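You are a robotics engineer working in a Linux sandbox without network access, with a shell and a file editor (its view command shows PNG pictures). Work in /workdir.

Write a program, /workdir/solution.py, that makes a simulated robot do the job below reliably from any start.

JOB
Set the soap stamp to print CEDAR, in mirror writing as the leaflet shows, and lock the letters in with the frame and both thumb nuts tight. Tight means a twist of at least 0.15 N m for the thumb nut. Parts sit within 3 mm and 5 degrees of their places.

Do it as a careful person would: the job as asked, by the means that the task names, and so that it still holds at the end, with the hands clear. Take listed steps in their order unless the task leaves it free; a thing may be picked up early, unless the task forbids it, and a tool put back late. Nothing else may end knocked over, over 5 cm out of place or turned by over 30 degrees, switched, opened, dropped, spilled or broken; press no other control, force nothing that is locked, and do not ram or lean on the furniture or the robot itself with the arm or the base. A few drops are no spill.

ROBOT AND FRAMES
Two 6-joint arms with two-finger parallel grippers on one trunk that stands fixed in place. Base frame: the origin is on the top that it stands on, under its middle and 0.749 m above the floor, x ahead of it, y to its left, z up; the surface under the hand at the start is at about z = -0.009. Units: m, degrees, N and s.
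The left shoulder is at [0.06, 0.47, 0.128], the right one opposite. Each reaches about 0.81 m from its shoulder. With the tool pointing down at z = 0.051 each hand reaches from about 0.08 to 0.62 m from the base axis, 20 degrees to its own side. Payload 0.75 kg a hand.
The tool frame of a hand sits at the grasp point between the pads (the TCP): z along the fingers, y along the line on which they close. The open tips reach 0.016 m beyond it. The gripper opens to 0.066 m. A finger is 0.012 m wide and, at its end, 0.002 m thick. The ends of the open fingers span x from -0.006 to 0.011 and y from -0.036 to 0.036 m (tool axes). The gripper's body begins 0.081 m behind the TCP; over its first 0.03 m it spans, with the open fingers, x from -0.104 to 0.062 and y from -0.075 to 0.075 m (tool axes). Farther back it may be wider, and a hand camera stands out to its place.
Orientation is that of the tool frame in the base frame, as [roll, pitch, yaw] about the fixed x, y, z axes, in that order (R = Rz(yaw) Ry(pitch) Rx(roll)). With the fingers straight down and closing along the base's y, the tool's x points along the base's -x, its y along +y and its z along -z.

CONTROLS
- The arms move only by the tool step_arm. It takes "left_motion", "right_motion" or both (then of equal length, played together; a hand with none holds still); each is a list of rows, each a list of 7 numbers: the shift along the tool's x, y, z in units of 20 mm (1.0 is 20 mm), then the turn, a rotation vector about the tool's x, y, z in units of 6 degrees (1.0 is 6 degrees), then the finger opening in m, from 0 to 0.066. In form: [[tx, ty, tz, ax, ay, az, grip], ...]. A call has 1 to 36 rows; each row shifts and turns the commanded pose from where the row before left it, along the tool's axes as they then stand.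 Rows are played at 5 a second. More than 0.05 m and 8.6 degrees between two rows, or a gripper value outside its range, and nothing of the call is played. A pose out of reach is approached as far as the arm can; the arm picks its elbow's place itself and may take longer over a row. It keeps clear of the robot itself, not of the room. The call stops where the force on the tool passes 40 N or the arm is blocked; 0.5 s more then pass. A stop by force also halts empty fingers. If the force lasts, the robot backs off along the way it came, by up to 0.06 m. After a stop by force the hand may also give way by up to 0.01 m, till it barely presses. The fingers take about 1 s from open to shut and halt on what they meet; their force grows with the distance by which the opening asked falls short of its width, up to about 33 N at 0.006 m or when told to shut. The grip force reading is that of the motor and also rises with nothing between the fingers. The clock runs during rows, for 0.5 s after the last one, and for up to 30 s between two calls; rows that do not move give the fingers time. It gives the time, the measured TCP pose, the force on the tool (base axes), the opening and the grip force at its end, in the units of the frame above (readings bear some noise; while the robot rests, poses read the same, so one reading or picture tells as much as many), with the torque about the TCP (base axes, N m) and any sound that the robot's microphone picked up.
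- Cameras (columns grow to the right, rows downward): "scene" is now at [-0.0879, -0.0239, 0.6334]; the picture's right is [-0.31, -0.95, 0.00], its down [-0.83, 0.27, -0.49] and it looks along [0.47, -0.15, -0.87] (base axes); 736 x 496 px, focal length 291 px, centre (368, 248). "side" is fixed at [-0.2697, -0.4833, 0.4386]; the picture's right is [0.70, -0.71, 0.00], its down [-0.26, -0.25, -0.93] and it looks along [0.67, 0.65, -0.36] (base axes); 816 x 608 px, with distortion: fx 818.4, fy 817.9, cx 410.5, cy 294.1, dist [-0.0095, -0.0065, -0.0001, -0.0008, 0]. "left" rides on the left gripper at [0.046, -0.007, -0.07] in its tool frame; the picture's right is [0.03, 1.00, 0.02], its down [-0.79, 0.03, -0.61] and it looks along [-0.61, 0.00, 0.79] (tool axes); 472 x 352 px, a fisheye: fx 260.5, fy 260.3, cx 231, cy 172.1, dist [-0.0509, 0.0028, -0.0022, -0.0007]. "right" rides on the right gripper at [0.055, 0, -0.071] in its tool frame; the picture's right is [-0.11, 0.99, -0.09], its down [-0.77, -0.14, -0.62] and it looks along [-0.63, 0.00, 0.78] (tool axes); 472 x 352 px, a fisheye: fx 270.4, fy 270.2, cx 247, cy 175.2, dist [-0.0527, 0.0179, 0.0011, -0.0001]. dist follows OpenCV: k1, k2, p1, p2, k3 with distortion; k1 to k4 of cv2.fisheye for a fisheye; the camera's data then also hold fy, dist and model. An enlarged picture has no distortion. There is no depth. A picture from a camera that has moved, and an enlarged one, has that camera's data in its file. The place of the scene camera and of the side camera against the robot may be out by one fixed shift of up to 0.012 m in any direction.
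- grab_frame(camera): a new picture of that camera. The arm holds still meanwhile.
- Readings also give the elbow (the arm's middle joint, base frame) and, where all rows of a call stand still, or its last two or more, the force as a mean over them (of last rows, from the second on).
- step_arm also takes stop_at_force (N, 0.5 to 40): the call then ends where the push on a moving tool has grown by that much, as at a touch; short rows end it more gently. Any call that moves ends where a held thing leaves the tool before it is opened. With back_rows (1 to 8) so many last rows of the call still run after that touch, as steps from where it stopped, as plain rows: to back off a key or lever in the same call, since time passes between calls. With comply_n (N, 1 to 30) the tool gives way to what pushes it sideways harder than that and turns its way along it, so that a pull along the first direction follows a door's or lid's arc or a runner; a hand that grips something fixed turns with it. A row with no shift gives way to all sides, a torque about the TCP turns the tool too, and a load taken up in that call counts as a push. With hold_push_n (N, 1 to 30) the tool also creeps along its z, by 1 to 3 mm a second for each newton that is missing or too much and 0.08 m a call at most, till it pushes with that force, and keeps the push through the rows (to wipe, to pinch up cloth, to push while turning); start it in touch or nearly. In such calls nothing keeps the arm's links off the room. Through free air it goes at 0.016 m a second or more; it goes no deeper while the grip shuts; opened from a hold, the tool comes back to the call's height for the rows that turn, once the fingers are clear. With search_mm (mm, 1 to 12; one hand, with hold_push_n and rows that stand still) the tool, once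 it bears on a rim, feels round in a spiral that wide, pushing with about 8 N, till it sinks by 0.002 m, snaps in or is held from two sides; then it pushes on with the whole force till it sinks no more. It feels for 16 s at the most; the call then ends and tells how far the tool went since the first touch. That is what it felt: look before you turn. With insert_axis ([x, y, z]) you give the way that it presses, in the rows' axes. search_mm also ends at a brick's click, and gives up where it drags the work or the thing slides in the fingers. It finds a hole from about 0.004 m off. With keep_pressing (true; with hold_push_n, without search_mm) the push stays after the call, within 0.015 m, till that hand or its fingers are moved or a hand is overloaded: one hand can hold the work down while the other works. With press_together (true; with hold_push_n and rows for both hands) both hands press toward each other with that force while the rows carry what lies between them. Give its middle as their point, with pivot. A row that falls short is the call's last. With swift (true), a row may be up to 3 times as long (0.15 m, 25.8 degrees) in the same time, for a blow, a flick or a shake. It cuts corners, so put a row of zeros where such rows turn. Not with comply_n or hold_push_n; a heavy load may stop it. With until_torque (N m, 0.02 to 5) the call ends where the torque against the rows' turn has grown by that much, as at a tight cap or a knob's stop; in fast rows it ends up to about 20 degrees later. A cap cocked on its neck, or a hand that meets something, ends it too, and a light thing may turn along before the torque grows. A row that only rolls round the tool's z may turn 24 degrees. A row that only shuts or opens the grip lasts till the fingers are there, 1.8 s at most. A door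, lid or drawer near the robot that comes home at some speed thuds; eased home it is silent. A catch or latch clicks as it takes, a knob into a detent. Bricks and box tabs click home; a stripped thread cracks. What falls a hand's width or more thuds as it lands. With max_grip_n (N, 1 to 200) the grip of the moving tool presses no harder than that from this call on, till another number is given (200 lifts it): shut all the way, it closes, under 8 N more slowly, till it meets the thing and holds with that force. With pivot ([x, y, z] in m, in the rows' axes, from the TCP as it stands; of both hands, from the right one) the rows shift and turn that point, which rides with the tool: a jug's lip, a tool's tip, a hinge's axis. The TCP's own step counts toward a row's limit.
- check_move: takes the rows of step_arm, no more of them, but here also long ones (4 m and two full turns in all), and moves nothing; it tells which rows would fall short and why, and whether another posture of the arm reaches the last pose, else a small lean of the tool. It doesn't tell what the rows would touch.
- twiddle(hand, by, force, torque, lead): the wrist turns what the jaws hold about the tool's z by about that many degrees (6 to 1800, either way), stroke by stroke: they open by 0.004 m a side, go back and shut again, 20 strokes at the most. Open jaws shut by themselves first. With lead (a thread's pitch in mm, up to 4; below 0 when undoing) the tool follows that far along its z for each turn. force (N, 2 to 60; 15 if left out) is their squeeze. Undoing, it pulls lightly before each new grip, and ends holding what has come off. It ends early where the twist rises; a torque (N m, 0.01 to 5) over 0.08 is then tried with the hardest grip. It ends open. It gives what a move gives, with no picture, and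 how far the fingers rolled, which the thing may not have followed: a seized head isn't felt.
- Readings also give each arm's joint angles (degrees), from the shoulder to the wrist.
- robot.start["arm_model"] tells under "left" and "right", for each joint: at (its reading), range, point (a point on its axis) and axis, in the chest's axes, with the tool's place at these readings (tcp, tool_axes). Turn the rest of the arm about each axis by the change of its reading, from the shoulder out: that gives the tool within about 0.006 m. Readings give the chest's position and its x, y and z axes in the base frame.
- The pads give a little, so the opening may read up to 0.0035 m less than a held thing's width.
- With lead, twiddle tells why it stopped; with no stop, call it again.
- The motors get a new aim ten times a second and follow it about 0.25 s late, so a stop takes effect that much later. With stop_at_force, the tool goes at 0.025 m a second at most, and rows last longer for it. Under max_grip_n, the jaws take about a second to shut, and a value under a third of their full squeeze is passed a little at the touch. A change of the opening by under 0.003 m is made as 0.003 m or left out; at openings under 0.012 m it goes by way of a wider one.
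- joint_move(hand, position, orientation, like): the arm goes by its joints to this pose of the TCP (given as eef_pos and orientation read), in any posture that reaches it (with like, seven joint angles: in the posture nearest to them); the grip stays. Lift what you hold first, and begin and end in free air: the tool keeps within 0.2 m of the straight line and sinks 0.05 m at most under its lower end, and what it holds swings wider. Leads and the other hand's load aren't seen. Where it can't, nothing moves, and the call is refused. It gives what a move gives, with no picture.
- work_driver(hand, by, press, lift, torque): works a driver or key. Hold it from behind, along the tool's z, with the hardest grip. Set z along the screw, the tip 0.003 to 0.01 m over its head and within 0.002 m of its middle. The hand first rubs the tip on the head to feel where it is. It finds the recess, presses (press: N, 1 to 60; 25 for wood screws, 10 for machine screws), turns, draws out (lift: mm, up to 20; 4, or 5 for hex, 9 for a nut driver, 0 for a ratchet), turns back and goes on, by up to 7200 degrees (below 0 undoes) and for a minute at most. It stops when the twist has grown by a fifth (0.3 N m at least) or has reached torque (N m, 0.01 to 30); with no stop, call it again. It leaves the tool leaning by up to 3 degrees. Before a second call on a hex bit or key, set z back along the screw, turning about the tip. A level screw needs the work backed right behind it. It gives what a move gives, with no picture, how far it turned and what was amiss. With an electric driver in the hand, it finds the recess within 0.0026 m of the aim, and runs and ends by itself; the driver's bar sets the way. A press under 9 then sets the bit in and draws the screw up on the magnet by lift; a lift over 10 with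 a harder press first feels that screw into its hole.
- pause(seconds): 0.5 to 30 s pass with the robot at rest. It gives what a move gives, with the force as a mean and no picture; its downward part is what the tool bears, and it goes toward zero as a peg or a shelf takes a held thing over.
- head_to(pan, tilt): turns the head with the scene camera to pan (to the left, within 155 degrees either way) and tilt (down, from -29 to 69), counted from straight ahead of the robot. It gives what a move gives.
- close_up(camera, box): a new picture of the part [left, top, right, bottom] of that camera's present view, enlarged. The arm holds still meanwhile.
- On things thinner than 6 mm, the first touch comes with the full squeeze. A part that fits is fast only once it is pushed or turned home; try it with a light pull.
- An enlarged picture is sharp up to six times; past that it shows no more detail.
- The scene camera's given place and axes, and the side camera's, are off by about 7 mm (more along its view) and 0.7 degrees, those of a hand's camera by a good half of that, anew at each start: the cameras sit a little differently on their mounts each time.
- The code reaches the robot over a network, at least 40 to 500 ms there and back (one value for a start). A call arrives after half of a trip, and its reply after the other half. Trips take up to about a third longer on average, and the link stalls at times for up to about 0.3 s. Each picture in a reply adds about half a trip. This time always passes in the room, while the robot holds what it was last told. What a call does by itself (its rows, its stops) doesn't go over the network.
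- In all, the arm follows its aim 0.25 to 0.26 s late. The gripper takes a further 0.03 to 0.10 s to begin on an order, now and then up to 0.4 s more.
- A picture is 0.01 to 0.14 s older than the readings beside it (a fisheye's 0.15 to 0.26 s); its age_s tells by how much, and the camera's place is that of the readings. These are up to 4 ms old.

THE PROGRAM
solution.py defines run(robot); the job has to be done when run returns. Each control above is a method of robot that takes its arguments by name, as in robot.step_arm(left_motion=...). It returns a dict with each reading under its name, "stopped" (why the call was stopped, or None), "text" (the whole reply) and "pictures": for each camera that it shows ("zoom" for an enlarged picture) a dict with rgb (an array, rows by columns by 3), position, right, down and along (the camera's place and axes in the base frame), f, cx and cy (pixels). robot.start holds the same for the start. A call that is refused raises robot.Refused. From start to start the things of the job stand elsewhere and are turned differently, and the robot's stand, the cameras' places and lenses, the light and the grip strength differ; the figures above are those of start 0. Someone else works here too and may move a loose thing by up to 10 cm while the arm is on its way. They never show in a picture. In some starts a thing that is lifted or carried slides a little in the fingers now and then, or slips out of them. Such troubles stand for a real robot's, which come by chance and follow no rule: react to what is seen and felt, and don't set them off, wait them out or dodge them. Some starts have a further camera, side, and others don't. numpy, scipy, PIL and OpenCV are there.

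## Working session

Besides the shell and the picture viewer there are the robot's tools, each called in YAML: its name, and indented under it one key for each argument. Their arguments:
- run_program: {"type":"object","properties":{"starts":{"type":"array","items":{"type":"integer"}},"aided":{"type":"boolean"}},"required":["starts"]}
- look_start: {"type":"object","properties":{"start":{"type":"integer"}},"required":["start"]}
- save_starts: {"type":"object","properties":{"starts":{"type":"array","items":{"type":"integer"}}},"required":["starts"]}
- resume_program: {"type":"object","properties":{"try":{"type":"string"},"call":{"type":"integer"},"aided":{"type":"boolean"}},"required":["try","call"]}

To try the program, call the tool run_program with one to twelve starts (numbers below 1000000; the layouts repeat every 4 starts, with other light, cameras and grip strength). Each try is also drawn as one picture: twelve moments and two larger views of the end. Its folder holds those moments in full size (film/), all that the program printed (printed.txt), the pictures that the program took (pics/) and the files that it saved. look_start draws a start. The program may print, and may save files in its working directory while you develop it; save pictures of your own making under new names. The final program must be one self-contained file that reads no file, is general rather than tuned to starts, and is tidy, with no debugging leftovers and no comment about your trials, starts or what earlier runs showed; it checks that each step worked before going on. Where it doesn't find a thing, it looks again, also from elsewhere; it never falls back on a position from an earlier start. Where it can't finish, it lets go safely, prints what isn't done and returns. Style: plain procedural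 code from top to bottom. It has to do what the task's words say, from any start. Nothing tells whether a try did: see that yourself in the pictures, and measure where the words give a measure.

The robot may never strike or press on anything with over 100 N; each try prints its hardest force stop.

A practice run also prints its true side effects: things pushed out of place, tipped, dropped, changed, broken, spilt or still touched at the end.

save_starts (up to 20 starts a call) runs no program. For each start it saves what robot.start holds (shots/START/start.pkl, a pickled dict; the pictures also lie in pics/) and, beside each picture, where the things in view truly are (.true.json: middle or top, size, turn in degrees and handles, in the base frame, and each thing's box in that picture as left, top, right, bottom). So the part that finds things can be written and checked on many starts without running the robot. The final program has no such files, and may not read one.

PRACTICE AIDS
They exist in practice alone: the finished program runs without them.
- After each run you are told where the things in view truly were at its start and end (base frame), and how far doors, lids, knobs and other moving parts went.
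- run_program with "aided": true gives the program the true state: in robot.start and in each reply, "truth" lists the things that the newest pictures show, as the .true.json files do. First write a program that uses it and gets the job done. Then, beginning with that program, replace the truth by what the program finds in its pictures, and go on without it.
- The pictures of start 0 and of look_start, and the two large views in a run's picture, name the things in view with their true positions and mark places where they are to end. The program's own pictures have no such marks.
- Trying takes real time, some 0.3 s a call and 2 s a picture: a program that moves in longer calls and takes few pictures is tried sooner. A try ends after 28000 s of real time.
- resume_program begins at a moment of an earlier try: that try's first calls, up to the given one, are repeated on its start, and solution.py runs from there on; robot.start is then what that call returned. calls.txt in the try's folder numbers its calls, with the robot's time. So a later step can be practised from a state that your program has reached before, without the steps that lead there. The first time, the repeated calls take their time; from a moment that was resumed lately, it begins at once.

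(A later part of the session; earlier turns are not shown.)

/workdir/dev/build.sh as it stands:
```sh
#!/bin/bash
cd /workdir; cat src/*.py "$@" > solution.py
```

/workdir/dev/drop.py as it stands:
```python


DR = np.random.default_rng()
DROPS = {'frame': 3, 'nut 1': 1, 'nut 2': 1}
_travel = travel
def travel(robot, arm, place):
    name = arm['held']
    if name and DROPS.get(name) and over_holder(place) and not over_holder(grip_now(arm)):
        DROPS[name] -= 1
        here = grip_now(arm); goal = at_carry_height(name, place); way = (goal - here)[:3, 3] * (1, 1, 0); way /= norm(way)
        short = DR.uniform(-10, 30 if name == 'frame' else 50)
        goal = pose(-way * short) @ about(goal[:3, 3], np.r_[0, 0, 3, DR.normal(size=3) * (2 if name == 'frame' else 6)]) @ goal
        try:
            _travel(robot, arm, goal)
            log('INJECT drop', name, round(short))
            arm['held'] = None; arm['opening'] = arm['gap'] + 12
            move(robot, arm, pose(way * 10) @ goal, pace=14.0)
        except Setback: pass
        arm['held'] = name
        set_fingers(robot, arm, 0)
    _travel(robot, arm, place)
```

```bash
cd /workdir && cat src/c_arm.py src/e_plan.py
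```

```text
# ---------------------------------------------------------------- arm model and its calibration
# world["errors"] holds the board's pose (6) and size (1) against the robot, then for each arm its joint
# offsets (6), its sag (2) and its camera's seat (6). A Kalman filter refines them with every picture.

class Setback(Exception):
    """A step did not work out; the scene has to be looked at again."""


def forward(arm, joints):
    """The tool's pose at these joint readings, and its rates per degree of each joint."""
    frame, axes, points = np.eye(4), [], []
    for axis, point, angle in zip(arm["axes"], arm["points"], joints - arm["at"]):
        axes.append(frame[:3, :3] @ axis)
        points.append(carry(frame, point))
        frame = frame @ about(point, np.r_[0, 0, 0, axis * angle])
    frame = frame @ arm["tool"]
    return frame, np.c_[np.radians(np.cross(axes, frame[:3, 3] - points)), axes].T


def true_tool(arm, joints, errors=None):
    """Where the tool really is over the board at these joint readings."""
    errors = world["errors"] if errors is None else errors
    own = errors[arm["errors"]]
    sag = own[6:8] * (np.sin(np.radians([joints[1], joints[1] + joints[2]])) - [0.5, 1])
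    frame = pose(errors[:3], errors[3:6]) @ forward(arm, joints + own[:6] + np.r_[0, sag, 0, 0, 0])[0]
    frame[:3, 3] += errors[6] / 100 * (frame[:3, 3] - world["eye"])
    return frame


def camera_seat(arm, errors=None):
    errors = world["errors"] if errors is None else errors
    return about(np.array([PAD_X, 0, TIP]), errors[arm["errors"]][8:]) @ arm["seat"]


def solve_joints(arm, goal, joints, reached):
    for _ in range(25):
        miss = difference(goal, reached(joints))
        if abs(miss).max() < 0.002:
            return joints
        rates = forward(arm, joints)[1]
        step = np.linalg.solve(rates.T @ rates + 1e-4 * np.eye(6), rates.T @ miss)
        joints = joints + step * min(1, 25 / abs(step).max())
    return None


def joints_for(arm, goal):
    """The joint readings that put the tool at this pose, or None where that is out of easy reach."""
    out = goal[:2, 3] - arm["points"][0, :2]
    swing = np.degrees(np.arctan2(out[1], out[0]))
    wrist = (swing - heading(goal)) % 360 - 180
    seed = np.array([swing * arm["axes"][0, 2], 20, 80, 0, 80, wrist * arm["axes"][0, 2]])
    joints = solve_joints(arm, goal, seed, lambda q: arm["trim"] @ true_tool(arm, q))
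    if joints is None:
        return None
    joints[5] = (joints[5] + 180) % 360 - 180
    fits = (joints > arm["range"][:, 0] + 2).all() and (joints < arm["range"][:, 1] - 2).all()
    return joints if fits and joints[2] > 20 else None


def learn(arm, seen):
    """Refine the calibration with the pose at which a hand's camera was seen to be."""
    def camera_at(errors):
        return true_tool(arm, arm["joints"], errors) @ camera_seat(arm, errors) @ inv(arm["seat"])

    prior, doubt = world["errors"], world["doubt"]
    drift = np.zeros(len(prior))
    drift[arm["errors"]][:6] = 0.02
    doubt = doubt + np.diag(drift ** 2)
    errors = prior
    for _ in range(2):
        expected = camera_at(errors)
        rates = np.array([difference(camera_at(errors + 0.01 * unit), expected) / 0.01
                          for unit in np.eye(len(prior))]).T
        gain = doubt @ rates.T @ inv(rates @ doubt @ rates.T + np.diag([0.45] * 3 + [0.2] * 3) ** 2)
        errors = prior + gain @ (difference(seen @ inv(arm["seat"]), expected) + rates @ (errors - prior))
    world["errors"], world["doubt"] = errors, doubt - gain @ rates @ doubt


def set_up_arms(robot):
    start = robot.start
    chest = pose(np.array(start["chest position"]) * 1000)
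    chest[:3, :3] = Rotation.from_matrix(np.array(start["chest axes"]).T).as_matrix()
    for k, hand in enumerate(HANDS):
        model = start["arm_model"][hand]
        axes = np.array(model["axis"])[JOINTS] @ chest[:3, :3].T
        tool = pose(np.array(model["tcp"]) * 1000)
        tool[:3, :3] = Rotation.from_matrix(np.array(model["tool_axes"]).T).as_matrix()
        arms[hand] = {"hand": hand, "side": 1 - 2 * k, "axes": axes / norm(axes, axis=1)[:, None],
                      "points": carry(chest, np.array(model["point"])[JOINTS] * 1000), "tool": chest @ tool,
                      "at": np.array(model["at"])[JOINTS], "range": np.array(model["range"])[JOINTS],
                      "errors": slice(7 + 14 * k, 21 + 14 * k), "opening": 50.0, "held": None, "parked": False,
                      "grip": np.eye(4), "trim": np.eye(4), "lens": start["pictures"][hand]}
    take_readings(start)
    forget_calibration(robot)


def forget_calibration(robot):
    for hand, arm in arms.items():
        arm["seat"] = inv(read_pose(robot.start, hand)) @ stated_pose(arm["lens"])
    spread = [10, 10, 10, 0.1, 0.1, 1, 3] + 2 * [1.5, 1, 1, 3.5, 3, 3.5, 0.4, 0.5, 0.25, 0.25, 0.25, 0.3, 0.3, 0.3]
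    world.update(errors=np.zeros(len(spread)), doubt=np.diag(np.array(spread) ** 2), eye=np.zeros(3))


# ---------------------------------------------------------------- moving
# A joint rests at its aim plus its droop, give or take its friction band. Goals are poses for arm["grip"],
# the frame of the part that the hand holds or is about to take.

def read_pose(reply, hand):
    out = pose(np.array(reply[hand + "_eef_pos"]) * 1000)
    out[:3, :3] = Rotation.from_euler("xyz", reply[hand + "_orientation"], degrees=True).as_matrix()
    return out


def take_readings(reply):
    for hand, arm in arms.items():
        joints = np.array(reply[hand + "_joint angles"])[JOINTS]
        frame, rates = forward(arm, joints)
        miss = difference(read_pose(reply, hand), frame)
        arm["joints"] = joints + np.linalg.solve(rates.T @ rates + 9 * np.eye(6), rates.T @ miss)
        arm["gap"] = reply[hand + "_finger_gap"] * 1000
    return reply


def tool_now(arm, turn=0.0):
    return arm["trim"] @ true_tool(arm, arm["joints"] + turn)


def grip_now(arm, turn=0.0):
    return tool_now(arm, turn) @ arm["grip"]


def grip_rates(arm):
    return np.array([difference(grip_now(arm, 0.1 * unit), grip_now(arm)) / 0.1 for unit in np.eye(6)]).T


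def forget(name):
    """Strike a part from the map, so that it is sought anew."""
    world["last places"][name] = parts.pop(name)


def lose(name, how):
    forget(name)
    raise Setback(f"{name} {how}")


def check_held(arm, stopped=""):
    if arm["held"] and (arm["gap"] < 0.4 * arm["width"] or "left the tool" in stopped):
        parts[arm["part"]], arm["held"] = grip_now(arm), None
        lose(arm["part"], "slipped out of the fingers")


def play(robot, arm, aims, rest=1, pace=25.0, **options):
    """Lead the commanded joints through these aims, with the tool going straight from each to the next."""
    rows, last = [], forward(arm, arm["aim"])[0]
    for aim in aims:
        start, final = last, forward(arm, aim)[0]
        turn = aim - arm["aim"]
        swept = abs(turn[[0, 3, 5]]).sum() + abs(turn[[1, 2, 4]].sum())
        count = int(max(norm(final[:3, 3] - start[:3, 3]) / pace, swept / 8)) + 1
        for share in np.arange(1, count + 1) / count:
            frame = forward(arm, arm["aim"] + share * turn)[0]
            frame[:3, 3] = start[:3, 3] + share * (final[:3, 3] - start[:3, 3])
            step = difference(inv(last) @ frame, np.eye(4))
            rows.append([*(step[:3] / 20).tolist(), *(step[3:] / 6).tolist(), arm["opening"] / 1000])
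            last = frame
        arm["aim"] = aim
    rows += [[0.0] * 6 + [arm["opening"] / 1000]] * rest
    arm["parked"] = False
    for k in range(0, len(rows), 36):
        reply = take_readings(robot.step_arm(**{arm["hand"] + "_motion": rows[k:k + 36]}, **options))
        if reply["stopped"]:
            arm["aim"], arm["droop"] = arm["joints"], DROOP
            check_held(arm, reply["stopped"])
            raise Setback(f"the {arm['hand']} arm was stopped: {reply['stopped']}")
    check_held(arm)
    return reply


def turn_joints(robot, arm, turn, run_up=False, **how):
    """Turn each joint by so much. With run_up, wrist joints back off first where a turn is too short to start."""
    before, way = arm["joints"], np.sign(turn)
    backs = run_up & (abs(turn) < 0.4) & (np.arange(6) > 2)
    wind_up = before - arm["droop"] + way * np.where(backs, -BAND - 0.4, BAND)
    play(robot, arm, [wind_up, before - arm["droop"] + way * BAND + turn], **how)
    moved = arm["joints"] - before
    stuck = way * (moved * way < 0.04) * ~backs
    way = np.where(way == 0, np.sign(moved) * (abs(moved) > 0.15), way)
    surprise = arm["joints"] - arm["aim"] + way * BAND - arm["droop"]
    change = np.clip(0.55 * surprise - 0.6 * stuck * SCATTER, -0.35, 0.35)
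    arm["droop"] = np.clip(arm["droop"] + change, DROOP - 1.5, DROOP + 1.5)


def move(robot, arm, goal, **how):
    joints = joints_for(arm, goal @ inv(arm["grip"]))
    if joints is None:
        raise Setback(f"a pose is out of the {arm['hand']} arm's reach")
    turn_joints(robot, arm, joints - arm["joints"], **how)


def settle(robot, arm, goal, slack, height=0.0, run_up=True, tries=14):
    """Nudge the fewest joints till the shoulder alone could lower the grip by height into the goal.

    slack is the allowed miss along and about the goal's level axes. Tells the miss as a share of it. Where a
    joint does not follow, something is in the way, and the arm eases off."""
    droop = arm["droop"]
    for left in range(tries, -1, -1):
        rates, weights = grip_rates(arm), np.eye(6)
        weights[[0, 1, 3, 4], 2] = -rates[[0, 1, 3, 4], 1] / rates[2, 1]
        weights = np.kron(np.eye(2), spin(heading(goal))[:3, :3].T) @ weights / np.array(slack)[:, None]
        miss = weights @ difference(goal, grip_now(arm)) + [0, 0, height / slack[2], 0, 0, 0]
        hindered = (abs(arm["droop"] - droop) > 0.25 + 5 * SCATTER).any()
        if hindered:
            arm["droop"] = droop
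            play(robot, arm, [arm["joints"] - droop])
        if hindered or abs(miss).max() < (1 if left > 4 else 1.4) or not left:
            return abs(miss).max()
        choices = []
        for used in list(itertools.product((0, 1), repeat=6))[1:]:
            effect = weights @ rates * used
            turn = np.linalg.solve(effect.T @ effect + 0.02 * np.eye(6), effect.T @ miss) * used
            rest = miss - effect @ turn
            choices.append((6 * (rest ** 4).sum() + 0.2 * ((effect * SCATTER) ** 2).sum() + 0.1 * sum(used), turn))
        turn_joints(robot, arm, min(choices, key=first)[1], run_up, pace=6.0)


def heave(robot, arm, height):
    """Raise or lower the grip by the shoulder alone, which leaves the other joints at rest."""
    turn_joints(robot, arm, np.eye(6)[1] * height / grip_rates(arm)[2, 1], pace=4.0)


def sink(robot, arm, level):
    """Lower the grip gently to this height; tells how far above it the grip stays."""
    droop = arm["droop"]
    for _ in range(3):
        if grip_now(arm)[2, 3] > level + 0.6:
            heave(robot, arm, level - 0.3 - grip_now(arm)[2, 3])
    arm["droop"] = droop
    return grip_now(arm)[2, 3] - level


def set_fingers(robot, arm, opening, **options):
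    arm["opening"] = float(np.clip(opening, 0, 66))
    play(robot, arm, [], rest=4, **options)


def pointing_down(position, angle):
    """The tool's pose with the fingers down and its x axis, the camera's side, at this heading."""
    return pose(position, (0, 0, angle)) @ pose(turn=(180, 0, 0))


def go_by_joints(robot, arm, joints):
    """Go to these joint readings; this also sets the commanded pose anew."""
    arm["aim"], arm["droop"] = joints - DROOP, DROOP
    goal = forward(arm, arm["aim"])[0]
    take_readings(robot.joint_move(hand=arm["hand"], position=(goal[:3, 3] / 1000).tolist(),
                                   orientation=Rotation.from_matrix(goal[:3, :3]).as_euler("xyz", True).tolist(),
                                   like=np.insert(arm["aim"], 2, 0).tolist()))


def park(robot, arm):
    """Take the arm beside its own base, out of the way and out of the pictures."""
    if not arm["parked"]:
        go_by_joints(robot, arm, np.array([17.0, -29, 121, 0, 88, 17]))
        arm.update(parked=True, trim=np.eye(4))


# ---------------------------------------------------------------- choosing a hand and a hold
# A hold is a dict with a part, its grip (its pose in the tool's frame) and its width between the pads.

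def hand_points(gap):
    """Points on the fingers and, with a margin, on the gripper's body and the camera, in the tool's frame."""
    points = [(x, side * y, TIP - back) for side in (1, -1) for back in (0, 5, 10, 16, 24, 33, 43)
              for x in np.linspace(-1.5 - 0.36 * back, 8.3 + 0.2 * back, 4)
              for y in gap / 2 + np.linspace(0.1 * back, 1.5 + 0.45 * back, 3)]
    points += itertools.product(np.linspace(-104, 62, 12), np.linspace(-75, 75, 11), [-77])
    points += itertools.product((45, 75), (-25, -8, 8, 25), [-66])
    return np.array(points)


def distance(points, name, place):
    """How far these points stay from a part; below zero inside it."""
    local = carry(inv(scaled(place)), points)
    return sized(min((local @ solid[:, :3].T + solid[:, 3]).max(1).min() for solid in shapes[name]["solids"]))


def clearance(points, besides):
    return min(distance(points, name, parts[name]) for name in resting() if name != besides)


def at_carry_height(name, place):
    return up(sized(POCKET_FLOOR + LETTER_TOP) + 10 - lowest(name, place)) @ place


def effort(arm, hold, place):
    """How awkward it is to hold a part so at this place; infinite where it cannot be done."""
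    name, tool = hold["part"], place @ inv(hold["grip"])
    lean = 180 - tilt(tool)
    if lean > LEAN + 1:
        return np.inf
    points = carry(tool, hand_points(hold["width"] + 9))
    if points[:, 2].min() < min(0, lowest(name, place)) - 0.3:
        return np.inf
    high = joints_for(arm, at_carry_height(name, place) @ inv(hold["grip"]))
    if high is None or high[2] < 31 or abs(high[5]) > (113 if name in NUTS else 167) or joints_for(arm, tool) is None:
        return np.inf
    room = min(clearance(points, name), world["far edge"] + 30 - points[:, 0].max())
    return (max(0, 70 - high[2]) / 20 + max(0, 6 - room) ** 2 / 8 + 2 * max(0, -room) + lean / 10
            + abs(high[5]) / 300 - 0.3 * tool[0, 0])


def easiest(arm, hold, places):
    return min([(effort(arm, hold, place), place) for place in places], key=first)


def likenesses(name, place):
    """The poses in which a part is as good as in this one."""
    return [place @ spin(a) for a in range(0, 360, {"block": 360, "frame": 180, "nut": 20}[kind(name)])]


def usual_hold(name, lean=0, flip=0):
    """The hold from above with which a part is put in its place."""
    half, height = {"block": (BLOCK_Y, sized(BLOCK_TOP) - 9.5), "nut": (NUT_R, sized(NUT_TOP) - 7.5),
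                    "frame": (FRAME_Y, max(-1, 1.5 - max(0, parts[name][2, 3])))}[kind(name)]
    grip = pose((1 if name in NUTS else PAD_X, 0, TIP), (0, lean, 0)) @ inv(pointing_down((0, 0, height), flip))
    return {"part": name, "grip": grip, "width": 2 * sized(half)}


def other_holds(name):
    """Holds from all sides, each with a cost for being shallow."""
    holds = []
    for (turn, point, half, depths), flip, angle in itertools.product(HOLDS[kind(name)], (0, 180), range(5, 360, 10)):
        for rank, depth in enumerate(depths):
            grip = pose((PAD_X, 0, TIP - depth), (0, angle, 0)) @ spin(flip) @ pose(turn=turn) @ pose(-sized(point))
            if distance(hand_points(2 * sized(half)), name, grip) > -1:
                holds.append((1.5 * rank, {"part": name, "grip": grip, "width": 2 * sized(half)}))
    return holds


def free_spots(name, near):
    """Poses on the board with room for this part and the fingers; near tells how handy a point is."""
    places = world["first places"]
    if name == "frame":
        return likenesses(name, places[name])
    points = np.concatenate([corners_of(each, places[each])[:, :2] for each in places])
    outline = ConvexHull(points).equations
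    spots = box(*map(np.arange, points.min(0), points.max(0), (10, 10)), (0,))[0]
    off_sticks = (abs(carry(inv(places["frame"]), spots)[:, :2]) > sized((FRAME_X + 20, FRAME_Y + 35))).any(1)
    spots = spots[off_sticks & ((spots + (0, 0, 1)) @ outline.T < 0).all(1)]
    rated = [(-near(spot) - 20 * max(0, sized(NUT_R) + 22 - clearance(spot + [[0, 0, 6]], name)), pose(spot))
             for spot in spots]
    return [spot @ spin(angle) for _, spot in best_apart(rated, 4, 35) for angle in range(0, 360, 30)]


def overreach(arm, hold, point):
    """Roughly how far a point lies beyond the arm's easy reach with this hold."""
    return norm(point[:2] - arm["points"][0, :2]) - 520 - 200 * min(0.4, norm(hold["grip"][2, :2]))


def stance(hold):
    """The cost and pose of the best way to leave a held part at the origin: so near to upright that it drops
    upright, or else on a side."""
    name, options = hold["part"], []
    rests, slack = [(0, (0, 0, 0)), (0, (180, 0, 0))], 55
    if name in LETTERS:
        rests[1:] = [(8, (0, 90, 0)), (8, (0, -90, 0)), (9, (100, 0, 0)), (9, (-100, 0, 0))]
        slack = 20 + 12 * abs(hold["grip"][1, 0])
    for cost, turn in rests:
        tool = pose(turn=turn) @ inv(hold["grip"])
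        excess, axis = max(0, 180 - tilt(tool) - LEAN), np.cross(tool[:3, 2], (0, 0, -1))
        place = pose(turn=excess * axis / (norm(axis) + 1e-9)) @ pose(turn=turn)
        options.append((cost + excess / 8 + max(0, excess - slack), up(-lowest(name, place)) @ place))
    return min(options, key=first)


def spot_aside(arm, hold):
    """The cost and pose of the handiest free spot for a held part; on its side, it must be easy to stand up."""
    name, (cost, lie) = hold["part"], stance(hold)
    spots = free_spots(name, lambda at: norm(at - parts["holder"][:3, 3]) / 2 + max(0, 90 + overreach(arm, hold, at)))
    options = sorted([(cost + effort(arm, hold, spot @ lie), spot @ lie) for spot in spots], key=first)
    if name in LETTERS and tilt(lie) > 45:
        raising = [each for shallow, each in other_holds(name) if not shallow and stance(each)[0] < 5]
        options = [(cost + min(20, *[effort(arm, each, spot) for each in raising]), spot) for cost, spot in options]
    return min(options, key=first)


def ways_aside(name):
    """Ways to bring a part to a free spot, upright if that can be done in one go."""
    takes = []
    for arm, (cost, hold) in itertools.product(arms.values(), [(-1, usual_hold(name))] + other_holds(name)):
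        taking, start = easiest(arm, hold, likenesses(name, parts[name]))
        takes.append((cost + taking + 1.5 * random.random(), arm, hold, start))
    ways = []
    for taking, arm, hold, start in sorted(takes, key=lambda take: take[0] + stance(take[2])[0])[:6]:
        leaving, spot = spot_aside(arm, hold)
        idle = norm(difference(spot, start)) < 20
        ways.append((taking + leaving + 10 * idle, arm, hold, start, spot))
    return ways


def ways_to(name, goals):
    """Ways to bring a part to one of these goals, or to a free spot from which a second hold does; none where
    it is hemmed in."""
    legs, flips = [], (0, 180) if name in LETTERS else (0,)
    for arm, flip, lean in itertools.product(arms.values(), flips, (0, 12, -12, 24, -24)):
        hold = usual_hold(name, lean, flip)
        (taking, start), (leaving, goal) = easiest(arm, hold, likenesses(name, parts[name])), easiest(arm, hold, goals)
        legs.append((taking, leaving + (np.inf if name in NUTS and lean else abs(lean) / 15), arm, hold, start, goal))
    ways = [(taking + leaving, *way) for taking, leaving, *way in legs if taking < 7]
    _, leaving, taker, last_hold, _, _ = min(legs, key=lambda leg: leg[1])
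    for taking, _, giver, hold, start, _ in sorted(legs, key=first):
        if taking < 7 and taking + leaving + 5 < min(map(first, ways)):
            spots = free_spots(name, lambda at: max(overreach(giver, hold, at), overreach(taker, last_hold, at)))
            ways += [(taking + leaving + 2 + effort(giver, hold, spot)
                      + easiest(taker, last_hold, likenesses(name, spot)[::3])[0], giver, hold, start, spot)
                     for spot in spots]
    return [way for way in ways if way[0] < np.inf]


def plan_move(name, goals):
    """The arm, hold, start and end of the easiest next move of a part towards these goals, or else aside."""
    ways = ways_to(name, goals) if goals else []
    cost, *way = min(ways or ways_aside(name), key=first)
    if cost == np.inf:
        lose(name, "is out of both hands' reach")
    return way


def plan_in_place(name, places):
    """The arm, hold and pose with which a part is best worked on where it is."""
    turns = [(0, 0)] if name in NUTS else itertools.product((0, 12, -12), (0, 180))
    holds = [usual_hold(name, lean, flip) for lean, flip in turns]
    cost, place, arm, hold = min([(*easiest(arm, hold, places), arm, hold)
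                                  for arm in arms.values() for hold in holds], key=first)
    if cost == np.inf:
        raise Setback(f"{name} is out of both hands' reach")
    return arm, hold, place
```

```bash
cd /workdir && sed -i "s/DROPS = {'frame': 3,/DROPS = {'frame': 1,/" dev/drop.py && dev/build.sh dev/dbg.py dev/drop.py && cat dev/dbg.py && cat dev/sum.sh dev/lg.sh && python3 -c "import ast;ast.parse(open('solution.py').read())"
```

```text
import time, pickle, os, sys, traceback
np.set_printoptions(precision=2, suppress=True, linewidth=200)
DBG = {'n': 0, 't0': time.time(), 'joints': []}
def log(*a):
    with open('log.txt', 'a') as f: print(f"[{DBG['n']}]", *a, file=f)
def overlay(camera, names=None, z=1, extra=None):
    out = []
    for view in camera["views"]:
        im = cv2.resize(view["rgb"][..., ::-1], None, fx=z, fy=z, interpolation=cv2.INTER_CUBIC)
        one = dict(camera, views=[view])
        E = all_edges(one, parts if names is None else names)
        if extra is not None: E = np.r_[E, extra]
        P, _, off, cl = measure(one, E, 2)
        for u, g in zip(pixels(view, carry(inv(camera["pose"]), P)), (abs(off) < 1.2) & (cl > 0.2)):
            cv2.circle(im, tuple((((u + .5) * z - .5) * 16).astype(int)), 10, (0, 255, 0) if g else (0, 0, 255), -1, cv2.LINE_AA, 4)
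        cv2.putText(im, str(DBG['n']), (5, 20), 0, 0.7, (0, 255, 255), 2)
        out.append(im)
    return out
class Proxy:
    def __init__(s, r): s.r = r; s.start = r.start; s.Refused = r.Refused
    def __getattr__(s, k):
        def f(**kw):
            DBG['n'] += 1; r = getattr(s.r, k)(**kw); DBG['last'] = r
            odd = [l for l in r['text'].split('\n') if not l.startswith(('time', 'left_', 'right_', 'chest', 'head', 'left joints', 'right joints', 'truth', 'stops so far'))]
            if k not in ('close_up', 'grab_frame') and (odd or r['stopped']): log(k, r['stopped'], odd)
            return r
        return f
def rel(T, B=None):
    d = difference(inv(parts['holder'] if B is None else B) @ T, np.eye(4))
    if abs(d[5]) > 90: d = difference(inv(parts['holder'] if B is None else B) @ T @ spin(180), np.eye(4))
    return d
def wrap(name, after):
    f = globals()[name]
    def g(*a, **k):
        n = DBG['n']
        try: r = f(*a, **k)
        except Setback as e:
            log(name, 'setback', e)
            if name in ('look', 'sight'): cv2.imwrite(f"v{DBG['n']:04d}.jpg", overlay(DBG['cam'], z=1.5)[0])
            raise
        try: after(r, DBG['n'] - n, *a, **k)
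        except Exception as e: log('DEBUG ERROR', name, repr(e))
        return r
    globals()[name] = g
def _look(r, n, robot, arm, names, *a, **k):
    if arm['held']: parts[arm['held']] = grip_now(arm)
    cv2.imwrite(f"v{DBG['n']:04d}.jpg", overlay(r, z=1.5)[0])
    log('look', names[0], round(DBG['sup'], 2), 'trim', difference(tool_now(arm), true_tool(arm, arm['joints'])), *(['held', round(DBG['psup'], 2), rel(grip_now(arm))] if arm['held'] else []))
wrap('hand_camera', lambda r, n, *a, **k: DBG.update(cam=r))
wrap('fit_camera', lambda r, n, *a, **k: DBG.update(sup=r))
wrap('fit_part', lambda r, n, *a, **k: DBG.update(psup=r[1]))
wrap('look', _look)
wrap('see_held', lambda r, n, cam, arm: log('   grip', r, rel(arm['grip'], DBG.get('grip', arm['grip']))))
wrap('refit', lambda r, n, cam, name, *a: DBG['psup'] < 0.75 and log('   refit', name, round(DBG['psup'], 2), rel(parts[name])[[0, 1, 2, 5]]))
wrap('settle', lambda r, n, robot, arm, goal, *a, **k: log('settle', n, 'calls', round(r, 2), rel(grip_now(arm), goal)))
wrap('move', lambda r, n, robot, arm, goal, **k: log('move', rel(grip_now(arm), goal), 'droop', arm['droop']))
wrap('sink', lambda r, n, robot, arm, level: log('sink', n, round(r, 2), rel(grip_now(arm)), DBG['last'].get(arm['hand'] + '_contact_force')))
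wrap('set_fingers', lambda r, n, robot, arm, o, **k: log('fingers', round(o, 1), 'gap', round(arm['gap'], 1), DBG['last'][arm['hand'] + '_grasp_force']))
def _plan(r, n, name, goals):
    g = r[1]['grip']; DBG.update(grip=g)
    log('PLAN', name, r[0]['hand'], 'goals', len(goals), 'w', round(float(r[1]['width']), 1), *[x for tag, p in (('from', r[2]), ('to', r[3])) for x in (tag, p[:3, 3], 'tilt', round(tilt(p)), 'head', round(heading(p @ inv(g))), 'lean', round(180 - tilt(p @ inv(g))))])
wrap('plan_move', _plan)
wrap('plan_in_place', lambda r, n, name, *a: (DBG.update(grip=r[1]['grip']), log('INPLACE', name, r[0]['hand'], 'head', round(heading(r[2] @ inv(r[1]['grip']))))))
def _sight(r, n, robot, arm, name):
    cv2.imwrite(f"v{DBG['n']:04d}.jpg", overlay(DBG['cam'], [name], z=1.5)[0]); log('sight', name, round(DBG['psup'], 2), difference(parts[name], np.eye(4)))
wrap('sight', _sight)
wrap('roll', lambda r, n, robot, arm, angle: log('   roll', angle, r, round(arm['joints'][5] - arm['aim'][5], 2), round(arm['gap'], 1)))
wrap('tighten', lambda r, n, robot, arm, force: log('TWIST', force, r))
wrap('lower_frame', lambda r, n, robot, arm, goal, *a: log('LOWER', r, rel(grip_now(arm), goal), row_extent(WORD).ravel()))
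wrap('discover', lambda r, n, cam, name, *a: log('   discover', name, round(float(r[0]), 2)) if 'first places' in world else DBG.setdefault('merits', []).append(round(float(r[0]), 2)))
wrap('find_upright', lambda r, n, cam, name: log('UPRIGHT', name, difference(parts[name], np.eye(4)) if name in parts else None))
wrap('colour_patches', lambda r, n, cam, name: log('PATCHES', name, [(round(float(a), 2), b[:3, 3].round()) for a, b in r[:4]]))
def slim(c): return dict(pose=c['pose'], fingers=c['fingers'], views=[dict(rgb=v['rgb'], f=v['f'], cx=v['centre'][0] + .5, cy=v['centre'][1] + .5) for v in c['views']])
_identify = identify_stray
def identify_stray(cameras, name, middle):
    pickle.dump(([slim(c) for c in cameras], name, middle, dict(parts), world), open(f"stray_{DBG['n']}.pkl", 'wb'))
    before, t = set(parts), time.time()
    r = _identify(cameras, name, middle)
    new = list(set(parts) - before)
    log('STRAY', name, r, new, [(parts[k][:3, 3], parts[k][2, :3], round(lowest(k, parts[k]), 1)) for k in new], 'supports', DBG['sides'][-4:], round(time.time() - t))
    for k, c in enumerate(cameras): cv2.imwrite(f"v{DBG['n']:04d}_{k}.jpg", overlay(c, new, z=1.5)[0])
    return r
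wrap('fit_from_sides', lambda r, n, *a: DBG.setdefault('sides', []).append(round(float(r[0]), 2)))
wrap('fit_stamp', lambda r, n, *a: log('   stamp', round(r[0], 2), rel(r[1])[[0, 1, 5]]))
wrap('holds_fast', lambda r, n, robot, arm: log('HOLDS', r, DBG['last'].get(arm['hand'] + '_contact_force')))
wrap('inspect', lambda r, n, robot, arm: log('inspect', {k: rel(parts[k])[[0, 1, 5]].round(1).tolist() for k in stamp()[1:]}))
wrap('seek', lambda r, n, robot: n and log('SEEK', n, 'missing', missing()))
wrap('survey', lambda r, n, robot, *a: checkpoint(str(DBG['n'])))
wrap('do_step', lambda r, n, robot, name: log('DONE', name, is_done(name), n))
wrap('clear_hands', lambda r, n, robot: None)
wrap('turn_joints', lambda r, n, robot, arm, turn, *a, **k: DBG['joints'].append((DBG['n'], arm['hand'], turn, arm['aim'], arm['joints'], arm['droop'])))
wrap('get_ready', lambda r, n, *a: log('ready', world['scale'], list(parts), DBG.get('merits'), round(time.time() - DBG['t0'])))
wrap('nut_gap', lambda r, n, robot, arm, nut, *a: log('NUT gap', round(r, 2), round(DBG['psup'], 2), rel(parts[nut])[:3], 'hand', rel(grip_now(arm), parts[nut])))
def checkpoint(tag):
    log('CHECKPOINT', tag, round(time.time() - DBG['t0'])); pickle.dump((parts, arms, world, DBG['n']), open(f'state_{tag}.pkl', 'wb')); pickle.dump(DBG['joints'], open('joints.pkl', 'wb'))
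def restore(path):
    p, a, w, DBG['n'] = pickle.load(open(path, 'rb')); build_shapes(); parts.update(p); arms.update(a); world.update(w)

_run = run
def run(robot):
    try: _run(Proxy(robot))
    finally:
        print('calls', DBG['n'], 'real', round(time.time() - DBG['t0']), 'cpu', round(time.process_time()))
#!/bin/bash
# sum.sh run : steps, setbacks and holder drift of each try
for d in runs/$1_start*; do echo -n "${d#*start}: "; grep -E "DONE|do_step setback|survey setback|clear_hands setback|   stamp|DEBUG|CHECKPOINT|LOWER False|HOLDS False" $d/log.txt | python3 -c "
import sys, re
best = None
for l in sys.stdin:
    n = l.split(']')[0][1:]; w = l.split()
    if w[1] == 'stamp':
        v = [float(x) for x in re.findall(r'-?\d+\.\d*', l)]; best = max(best or v, v)
    elif w[1] == 'CHECKPOINT':
        if best and (best[0] < 0.75 or max(map(abs, best[1:])) > 1): print(f'({best[0]} {best[1]:.1f} {best[2]:.1f} {best[3]:.1f})', end=' ')
        best = None
    elif w[1] == 'DONE': print(''.join(w[2:-2]) + ('' if w[-2] == 'True' else '?') + ':' + w[-1], end=' ')
    else: print(w[1][:6] + '@' + n, end=' ')
print()"; done
#!/bin/bash
# lg.sh run from to [exclude]
awk -F'[][]' -v a=$2 -v b=$3 '$2>=a && $2<=b' runs/$1/log.txt | grep -v -E "turn_joints setback|move setback|settle setback${4:+|$4}" | sed "s/droop.*//; s/the commanded pose is now the measured one//g; s/\['stopped.*//; s/  */ /g" | cut -c1-190
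```

run_program:
  starts: [74,75,76,77,78,79,80,81]

```text
start 74: the program ran to its end; ended at 1194 s after 629 calls; force stops 0; side effects: none; picture: runs/029_start74/film.png
truly, at the start (base frame, m): stamp type holder middle [0.228, 0.082, 0.021], turned -78.0 degrees; letter r block middle [0.25, -0.029, 0.02], turned -24.0 degrees; letter a block middle [0.213, 0.232, 0.02], turned -156.0 degrees; letter d block middle [0.24, -0.075, 0.02], turned 151.0 degrees; letter e block middle [0.287, 0.282, 0.02], turned -45.0 degrees; letter c block middle [0.316, -0.037, 0.02], turned -34.0 degrees; keeper frame middle [0.335, 0.1, 0.013], turned -92.0 degrees; thumb nut middle [0.347, 0.241, 0.009], turned 154.0 degrees; thumb nut middle [0.385, -0.041, 0.009], turned -154.0 degrees; letter m block middle [0.311, -0.095, 0.02], turned -84.0 degrees; soap stamp kit board middle [0.283, 0.093, 0.002], turned -84.0 degrees; letter t block middle [0.277, 0.228, 0.02], turned -84.0 degrees; letter l block middle [0.201, 0.276, 0.02], turned -84.0 degrees; leaflet middle [0.541, 0.176, 0.127], turned -85.0 degrees
truly, at the end (base frame, m): stamp type holder middle [0.228, 0.082, 0.021], turned -79.0 degrees; letter r block middle [0.221, 0.119, 0.033], turned -79.0 degrees; letter a block middle [0.224, 0.099, 0.033], turned -79.0 degrees; letter d block middle [0.228, 0.081, 0.033], turned -79.0 degrees; letter e block middle [0.232, 0.062, 0.033], turned -79.0 degrees; letter c block middle [0.235, 0.044, 0.033], turned -79.0 degrees; keeper frame middle [0.228, 0.081, 0.029], turned -79.0 degrees; thumb nut middle [0.215, 0.145, 0.038], turned 148.0 degrees; thumb nut middle [0.241, 0.019, 0.038], turned 9.0 degrees; letter l block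 middle [0.201, 0.276, 0.02], turned -84.0 degrees; letter t block middle [0.277, 0.228, 0.02], turned -84.0 degrees; letter m block middle [0.311, -0.095, 0.02], turned -84.0 degrees; soap stamp kit board middle [0.283, 0.093, 0.002], turned -84.0 degrees; leaflet middle [0.541, 0.176, 0.127], turned -85.0 degrees
Setback: frame slipped out of the fingers
Setback: nut 1 slipped out of the fingers
Setback: nut 2 slipped out of the fingers
The stamp is set to CEDAR, with the frame on and both nuts tight.
calls 629 real 1285 cpu 99

start 75: the program ran to its end; ended at 1390 s after 694 calls; force stops 0; side effects: none; picture: runs/029_start75/film.png
truly, at the start (base frame, m): stamp type holder middle [0.302, -0.005, 0.018], turned -99.0 degrees; letter r block middle [0.324, 0.126, 0.017], turned -129.0 degrees; letter a block middle [0.277, -0.18, 0.017], turned -142.0 degrees; letter d block middle [0.36, -0.132, 0.017], turned -109.0 degrees; letter e block middle [0.287, -0.117, 0.017], turned 3.0 degrees; letter c block middle [0.392, 0.173, 0.017], turned -168.0 degrees; keeper frame middle [0.4, -0.003, 0.01], turned 80.0 degrees; thumb nut middle [0.432, 0.14, 0.005], turned 129.0 degrees; thumb nut middle [0.4, -0.16, 0.005], turned 11.0 degrees; letter t block middle [0.375, 0.132, 0.017], turned -96.0 degrees; letter l block middle [0.315, 0.193, 0.017], turned -96.0 degrees; soap stamp kit board middle [0.354, 0.001, -0.002], turned -96.0 degrees; letter m block middle [0.342, -0.186, 0.017], turned -96.0 degrees; leaflet middle [0.614, -0.002, 0.123], turned -93.0 degrees
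truly, at the end (base frame, m): stamp type holder middle [0.301, -0.005, 0.018], turned -100.0 degrees; letter r block middle [0.307, 0.031, 0.029], turned -100.0 degrees; letter a block middle [0.304, 0.012, 0.029], turned -100.0 degrees; letter d block middle [0.301, -0.006, 0.029], turned -100.0 degrees; letter e block middle [0.298, -0.025, 0.029], turned -100.0 degrees; letter c block middle [0.294, -0.043, 0.029], turned -100.0 degrees; keeper frame middle [0.302, -0.005, 0.025], turned 80.0 degrees; thumb nut middle [0.313, 0.058, 0.035], turned -79.0 degrees; thumb nut middle [0.29, -0.069, 0.035], turned -79.0 degrees; letter l block middle [0.315, 0.193, 0.017], turned -96.0 degrees; letter m block middle [0.342, -0.186, 0.017], turned -96.0 degrees; letter t block middle [0.375, 0.132, 0.017], turned -96.0 degrees
Setback: frame slipped out of the fingers
Setback: a pose is out of the right arm's reach
Setback: nut 1 slipped out of the fingers
Setback: nut 2 slipped out of the fingers
The stamp is set to CEDAR, with the frame on and both nuts tight.
calls 694 real 1477 cpu 138

start 76: the program ran to its end; ended at 3037 s after 1645 calls; force stops 0; side effects: none; picture: runs/029_start76/film.png
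truly, at the start (base frame, m): stamp type holder middle [0.281, 0.026, 0.019], turned -107.0 degrees; letter r block middle [0.31, 0.158, 0.017], turned -57.0 degrees; letter a block middle [0.265, -0.122, 0.017], turned 119.0 degrees; letter d block middle [0.256, -0.176, 0.017], turned 78.0 degrees; letter e block middle [0.37, 0.213, 0.017], turned 83.0 degrees; letter c block middle [0.327, -0.139, 0.017], turned 162.0 degrees; keeper frame middle [0.377, 0.002, 0.01], turned 91.0 degrees; thumb nut middle [0.417, 0.154, 0.006], turned 110.0 degrees; thumb nut middle [0.359, -0.161, 0.006], turned -36.0 degrees; letter t block middle [0.361, 0.155, 0.017], turned -99.0 degrees; letter m block middle [0.31, -0.188, 0.017], turned -99.0 degrees; letter l block middle [0.304, 0.223, 0.017], turned -98.0 degrees; soap stamp kit board middle [0.332, 0.015, -0.001], turned -99.0 degrees; leaflet middle [0.606, 0.051, 0.124], turned -98.0 degrees
truly, at the end (base frame, m): stamp type holder middle [0.269, 0.033, 0.019], turned -97.0 degrees; letter r block middle [0.274, 0.071, 0.03], turned -96.0 degrees; letter a block middle [0.272, 0.052, 0.03], turned -96.0 degrees; letter d block middle [0.269, 0.033, 0.03], turned -96.0 degrees; letter e block middle [0.267, 0.015, 0.03], turned -96.0 degrees; letter c block middle [0.265, -0.004, 0.03], turned -96.0 degrees; keeper frame middle [0.269, 0.033, 0.026], turned -97.0 degrees; thumb nut middle [0.277, 0.097, 0.044], turned 177.0 degrees; thumb nut middle [0.359, -0.161, 0.006], turned -36.0 degrees; letter l block middle [0.304, 0.223, 0.017], turned -98.0 degrees; letter m block middle [0.31, -0.188, 0.017], turned -99.0 degrees; letter t block middle [0.361, 0.155, 0.017], turned -99.0 degrees
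Setback: frame slipped out of the fingers
Setback: frame slipped out of the fingers
Setback: frame slipped out of the fingers
Setback: frame is out of both hands' reach
Setback: frame slipped out of the fingers
Setback: nut 1 slipped out of the fingers
Setback: nut 1 is not where it was
Setback: nut 1 does not sit right in the fingers
Setback: nut 1 does not sit right in the fingers
Setback: nut 1 is not seen on its stud
Setback: nut 1 is not seen on its stud
Setback: nut 1 does not sit right in the fingers
Setback: nut 1 slipped out of the fingers
Setback: nut 1 slipped out of the fingers
Setback: nut 1 is not where it was
Setback: nut 1 does not sit right in the fingers
Setback: nut 1 slipped out of the fingers
Setback: nut 1 slipped out of the fingers
Setback: nut 1 does not sit right in the fingers
Setback: nut 1 slipped out of the fingers
Setback: nut 1 does not sit right in the fingers
Setback: nut 1 slipped out of the fingers
Setback: nut 1 does not sit right in the fingers
Setback: nut 1 slipped out of the fingers
Not done: nut 1, nut 2
calls 1645 real 2920 cpu 552

start 77: the program ran to its end; ended at 2888 s after 1564 calls; force stops 0; side effects: none; picture: runs/029_start77/film.png
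truly, at the start (base frame, m): stamp type holder middle [0.253, 0.128, 0.021], turned -98.0 degrees; letter r block middle [0.272, -0.016, 0.019], turned 74.0 degrees; letter a block middle [0.244, 0.229, 0.019], turned 59.0 degrees; letter d block middle [0.306, 0.287, 0.019], turned 2.0 degrees; letter e block middle [0.267, -0.052, 0.019], turned -21.0 degrees; letter c block middle [0.348, 0.012, 0.019], turned -168.0 degrees; keeper frame middle [0.357, 0.129, 0.014], turned 89.0 degrees; thumb nut middle [0.353, 0.283, 0.009], turned -70.0 degrees; thumb nut middle [0.408, 0.011, 0.009], turned -127.0 degrees; letter m block middle [0.344, -0.05, 0.019], turned -83.0 degrees; soap stamp kit board middle [0.314, 0.124, 0.003], turned -83.0 degrees; letter t block middle [0.308, 0.249, 0.019], turned -83.0 degrees; letter l block middle [0.23, 0.292, 0.019], turned -83.0 degrees; leaflet middle [0.597, 0.15, 0.128], turned -89.0 degrees
truly, at the end (base frame, m): stamp type holder middle [0.243, 0.131, 0.021], turned -108.0 degrees; letter r block middle [0.254, 0.163, 0.031], turned -108.0 degrees; letter a block middle [0.249, 0.147, 0.031], turned -108.0 degrees; letter d block middle [0.244, 0.132, 0.031], turned -108.0 degrees; letter e block middle [0.238, 0.116, 0.031], turned -108.0 degrees; letter c block middle [0.233, 0.1, 0.031], turned -108.0 degrees; keeper frame middle [0.244, 0.131, 0.027], turned 72.0 degrees; thumb nut middle [0.225, 0.077, 0.042], turned 56.0 degrees; thumb nut middle [0.408, 0.011, 0.009], turned -127.0 degrees; letter l block middle [0.23, 0.292, 0.019], turned -83.0 degrees; letter t block middle [0.308, 0.249, 0.019], turned -83.0 degrees; soap stamp kit board middle [0.314, 0.124, 0.003], turned -83.0 degrees; letter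 m block middle [0.344, -0.051, 0.019], turned -83.0 degrees; leaflet middle [0.597, 0.15, 0.128], turned -89.0 degrees
Setback: frame slipped out of the fingers
Setback: nut 1 slipped out of the fingers
Setback: nut 1 does not sit right in the fingers
Setback: nut 1 is not seen on its stud
Setback: nut 1 slipped out of the fingers
Not done: nut 1, nut 2
calls 1564 real 2833 cpu 276

start 78: the program ran to its end; ended at 1851 s after 847 calls; force stops 0; side effects: none; picture: runs/029_start78/film.png
truly, at the start (base frame, m): stamp type holder middle [0.228, 0.082, 0.021], turned -78.0 degrees; letter r block middle [0.25, -0.029, 0.02], turned -24.0 degrees; letter a block middle [0.213, 0.232, 0.02], turned -156.0 degrees; letter d block middle [0.24, -0.075, 0.02], turned 151.0 degrees; letter e block middle [0.287, 0.282, 0.02], turned -45.0 degrees; letter c block middle [0.316, -0.037, 0.02], turned -34.0 degrees; keeper frame middle [0.335, 0.1, 0.013], turned -92.0 degrees; thumb nut middle [0.347, 0.241, 0.009], turned 154.0 degrees; thumb nut middle [0.385, -0.041, 0.009], turned -154.0 degrees; letter m block middle [0.311, -0.095, 0.02], turned -84.0 degrees; soap stamp kit board middle [0.283, 0.093, 0.002], turned -84.0 degrees; letter t block middle [0.277, 0.228, 0.02], turned -84.0 degrees; letter l block middle [0.201, 0.276, 0.02], turned -84.0 degrees; leaflet middle [0.541, 0.176, 0.127], turned -85.0 degrees
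truly, at the end (base frame, m): stamp type holder middle [0.228, 0.083, 0.021], turned -78.0 degrees; letter r block middle [0.22, 0.12, 0.033], turned -78.0 degrees; letter a block middle [0.225, 0.1, 0.033], turned -78.0 degrees; letter d block middle [0.228, 0.082, 0.033], turned -78.0 degrees; letter e block middle [0.233, 0.063, 0.033], turned -78.0 degrees; letter c block middle [0.236, 0.045, 0.033], turned -78.0 degrees; keeper frame middle [0.229, 0.082, 0.029], turned -78.0 degrees; thumb nut middle [0.215, 0.146, 0.038], turned 96.0 degrees; thumb nut middle [0.242, 0.019, 0.038], turned -83.0 degrees; letter l block middle [0.201, 0.276, 0.02], turned -84.0 degrees; letter t block middle [0.277, 0.228, 0.02], turned -84.0 degrees; letter m block middle [0.311, -0.095, 0.02], turned -84.0 degrees; soap stamp kit board middle [0.283, 0.093, 0.002], turned -84.0 degrees; leaflet middle [0.541, 0.176, 0.127], turned -85.0 degrees
Setback: D is not where it was
Setback: frame slipped out of the fingers
Setback: frame slipped out of the fingers
Setback: the left arm was stopped: stopped in row 4 (left hand): the held thing left the tool; the commanded pose is now the measured one
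Setback: nut 1 slipped out of the fingers
Setback: nut 1 is not where it was
Setback: nut 1 is not seen on its stud
Setback: nut 2 slipped out of the fingers
The stamp is set to CEDAR, with the frame on and both nuts tight.
calls 847 real 1944 cpu 233

start 79: the program ran to its end; ended at 819 s after 399 calls; force stops 0; side effects: none; picture: runs/029_start79/film.png
truly, at the start (base frame, m): stamp type holder middle [0.302, -0.005, 0.018], turned -99.0 degrees; letter r block middle [0.324, 0.126, 0.017], turned -129.0 degrees; letter a block middle [0.277, -0.18, 0.017], turned -142.0 degrees; letter d block middle [0.36, -0.132, 0.017], turned -109.0 degrees; letter e block middle [0.287, -0.117, 0.017], turned 3.0 degrees; letter c block middle [0.392, 0.173, 0.017], turned -168.0 degrees; keeper frame middle [0.4, -0.003, 0.01], turned 80.0 degrees; thumb nut middle [0.432, 0.14, 0.005], turned 129.0 degrees; thumb nut middle [0.4, -0.16, 0.005], turned 11.0 degrees; letter t block middle [0.375, 0.132, 0.017], turned -96.0 degrees; letter l block middle [0.315, 0.193, 0.017], turned -96.0 degrees; soap stamp kit board middle [0.354, 0.001, -0.002], turned -96.0 degrees; letter m block middle [0.342, -0.186, 0.017], turned -96.0 degrees; leaflet middle [0.614, -0.002, 0.123], turned -93.0 degrees
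truly, at the end (base frame, m): stamp type holder middle [0.302, -0.005, 0.018], turned -99.0 degrees; letter r block middle [0.308, 0.031, 0.029], turned -99.0 degrees; letter a block middle [0.305, 0.013, 0.029], turned -99.0 degrees; letter d block middle [0.302, -0.006, 0.029], turned -99.0 degrees; letter e block middle [0.299, -0.024, 0.029], turned -99.0 degrees; letter c block middle [0.296, -0.043, 0.029], turned -99.0 degrees; keeper frame middle [0.303, -0.004, 0.025], turned 81.0 degrees; thumb nut middle [0.329, 0.07, 0.035], turned -163.0 degrees; thumb nut middle [0.4, -0.16, 0.005], turned 11.0 degrees; letter l block middle [0.315, 0.193, 0.017], turned -96.0 degrees; letter m block middle [0.342, -0.186, 0.017], turned -96.0 degrees; letter t block middle [0.375, 0.132, 0.017], turned -96.0 degrees
Setback: frame slipped out of the fingers
Setback: nut 1 slipped out of the fingers
Setback: nut 1 is not where it was
Setback: nut 1 is not where it was
Setback: nut 1 is not where it was
Setback: nut 1 is not where it was
Setback: nut 1 is not where it was
Setback: nut 1 is not where it was
Setback: nut 1 is not where it was
Not done: nut 1, nut 2
calls 399 real 786 cpu 90

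start 80: the program ran to its end; ended at 1224 s after 621 calls; force stops 0; side effects: none; picture: runs/029_start80/film.png
truly, at the start (base frame, m): stamp type holder middle [0.281, 0.026, 0.019], turned -107.0 degrees; letter r block middle [0.31, 0.158, 0.017], turned -57.0 degrees; letter a block middle [0.265, -0.122, 0.017], turned 119.0 degrees; letter d block middle [0.256, -0.176, 0.017], turned 78.0 degrees; letter e block middle [0.37, 0.213, 0.017], turned 83.0 degrees; letter c block middle [0.327, -0.139, 0.017], turned 162.0 degrees; keeper frame middle [0.377, 0.002, 0.01], turned 91.0 degrees; thumb nut middle [0.417, 0.154, 0.006], turned 110.0 degrees; thumb nut middle [0.359, -0.161, 0.006], turned -36.0 degrees; letter m block middle [0.31, -0.188, 0.017], turned -99.0 degrees; letter t block middle [0.361, 0.155, 0.017], turned -99.0 degrees; letter l block middle [0.304, 0.223, 0.017], turned -98.0 degrees; soap stamp kit board middle [0.332, 0.015, -0.001], turned -99.0 degrees; leaflet middle [0.606, 0.051, 0.124], turned -98.0 degrees
truly, at the end (base frame, m): stamp type holder middle [0.281, 0.026, 0.019], turned -107.0 degrees; letter r block middle [0.292, 0.062, 0.03], turned -107.0 degrees; letter a block middle [0.286, 0.043, 0.03], turned -107.0 degrees; letter d block middle [0.281, 0.025, 0.03], turned -107.0 degrees; letter e block middle [0.275, 0.007, 0.03], turned -107.0 degrees; letter c block middle [0.27, -0.011, 0.03], turned -107.0 degrees; keeper frame middle [0.281, 0.026, 0.026], turned 73.0 degrees; thumb nut middle [0.3, 0.088, 0.035], turned 166.0 degrees; thumb nut middle [0.262, -0.036, 0.035], turned -71.0 degrees; letter l block middle [0.304, 0.223, 0.017], turned -98.0 degrees; letter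 m block middle [0.31, -0.188, 0.017], turned -99.0 degrees; letter t block middle [0.361, 0.155, 0.017], turned -99.0 degrees
Setback: D is not where it was
Setback: frame slipped out of the fingers
Setback: nut 1 slipped out of the fingers
Setback: nut 1 is not where it was
Setback: nut 2 slipped out of the fingers
The stamp is set to CEDAR, with the frame on and both nuts tight.
calls 621 real 1305 cpu 126

start 81: the program ran to its end; ended at 2368 s after 1181 calls; force stops 0; side effects: none; picture: runs/029_start81/film.png
truly, at the start (base frame, m): stamp type holder middle [0.253, 0.128, 0.021], turned -98.0 degrees; letter r block middle [0.272, -0.016, 0.019], turned 74.0 degrees; letter a block middle [0.244, 0.229, 0.019], turned 59.0 degrees; letter d block middle [0.306, 0.287, 0.019], turned 2.0 degrees; letter e block middle [0.267, -0.052, 0.019], turned -21.0 degrees; letter c block middle [0.348, 0.012, 0.019], turned -168.0 degrees; keeper frame middle [0.357, 0.129, 0.014], turned 89.0 degrees; thumb nut middle [0.353, 0.283, 0.009], turned -70.0 degrees; thumb nut middle [0.408, 0.011, 0.009], turned -127.0 degrees; letter m block middle [0.344, -0.05, 0.019], turned -83.0 degrees; soap stamp kit board middle [0.314, 0.124, 0.003], turned -83.0 degrees; letter t block middle [0.308, 0.249, 0.019], turned -83.0 degrees; letter l block middle [0.23, 0.292, 0.019], turned -83.0 degrees; leaflet middle [0.597, 0.15, 0.128], turned -89.0 degrees
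truly, at the end (base frame, m): stamp type holder middle [0.246, 0.173, 0.021], turned -89.0 degrees; letter r block middle [0.246, 0.207, 0.031], turned -90.0 degrees; letter a block middle [0.246, 0.19, 0.031], turned -90.0 degrees; letter d block middle [0.246, 0.174, 0.031], turned -90.0 degrees; letter e block middle [0.246, 0.157, 0.031], turned -90.0 degrees; letter c block middle [0.247, 0.14, 0.031], turned -91.0 degrees; keeper frame middle [0.246, 0.173, 0.027], turned 91.0 degrees; thumb nut middle [0.245, 0.229, 0.042], turned 97.0 degrees; thumb nut middle [0.247, 0.116, 0.035], turned 20.0 degrees; letter l block middle [0.23, 0.292, 0.019], turned -83.0 degrees; letter t block middle [0.308, 0.249, 0.019], turned -83.0 degrees; soap stamp kit board middle [0.314, 0.124, 0.003], turned -83.0 degrees; letter m block middle [0.344, -0.05, 0.019], turned -83.0 degrees; leaflet middle [0.597, 0.15, 0.128], turned -89.0 degrees
Setback: frame slipped out of the fingers
Setback: nut 1 slipped out of the fingers
Setback: nut 2 slipped out of the fingers
Setback: nut 2 is not seen on its stud
Setback: nut 2 does not sit right in the fingers
Setback: nut 2 slipped out of the fingers
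Setback: nut 2 does not sit right in the fingers
Setback: nut 2 slipped out of the fingers
Setback: nut 2 does not sit right in the fingers
Setback: nut 2 slipped out of the fingers
Setback: nut 2 slipped out of the fingers
The stamp is set to CEDAR, with the frame on and both nuts tight.
calls 1181 real 2319 cpu 251
```

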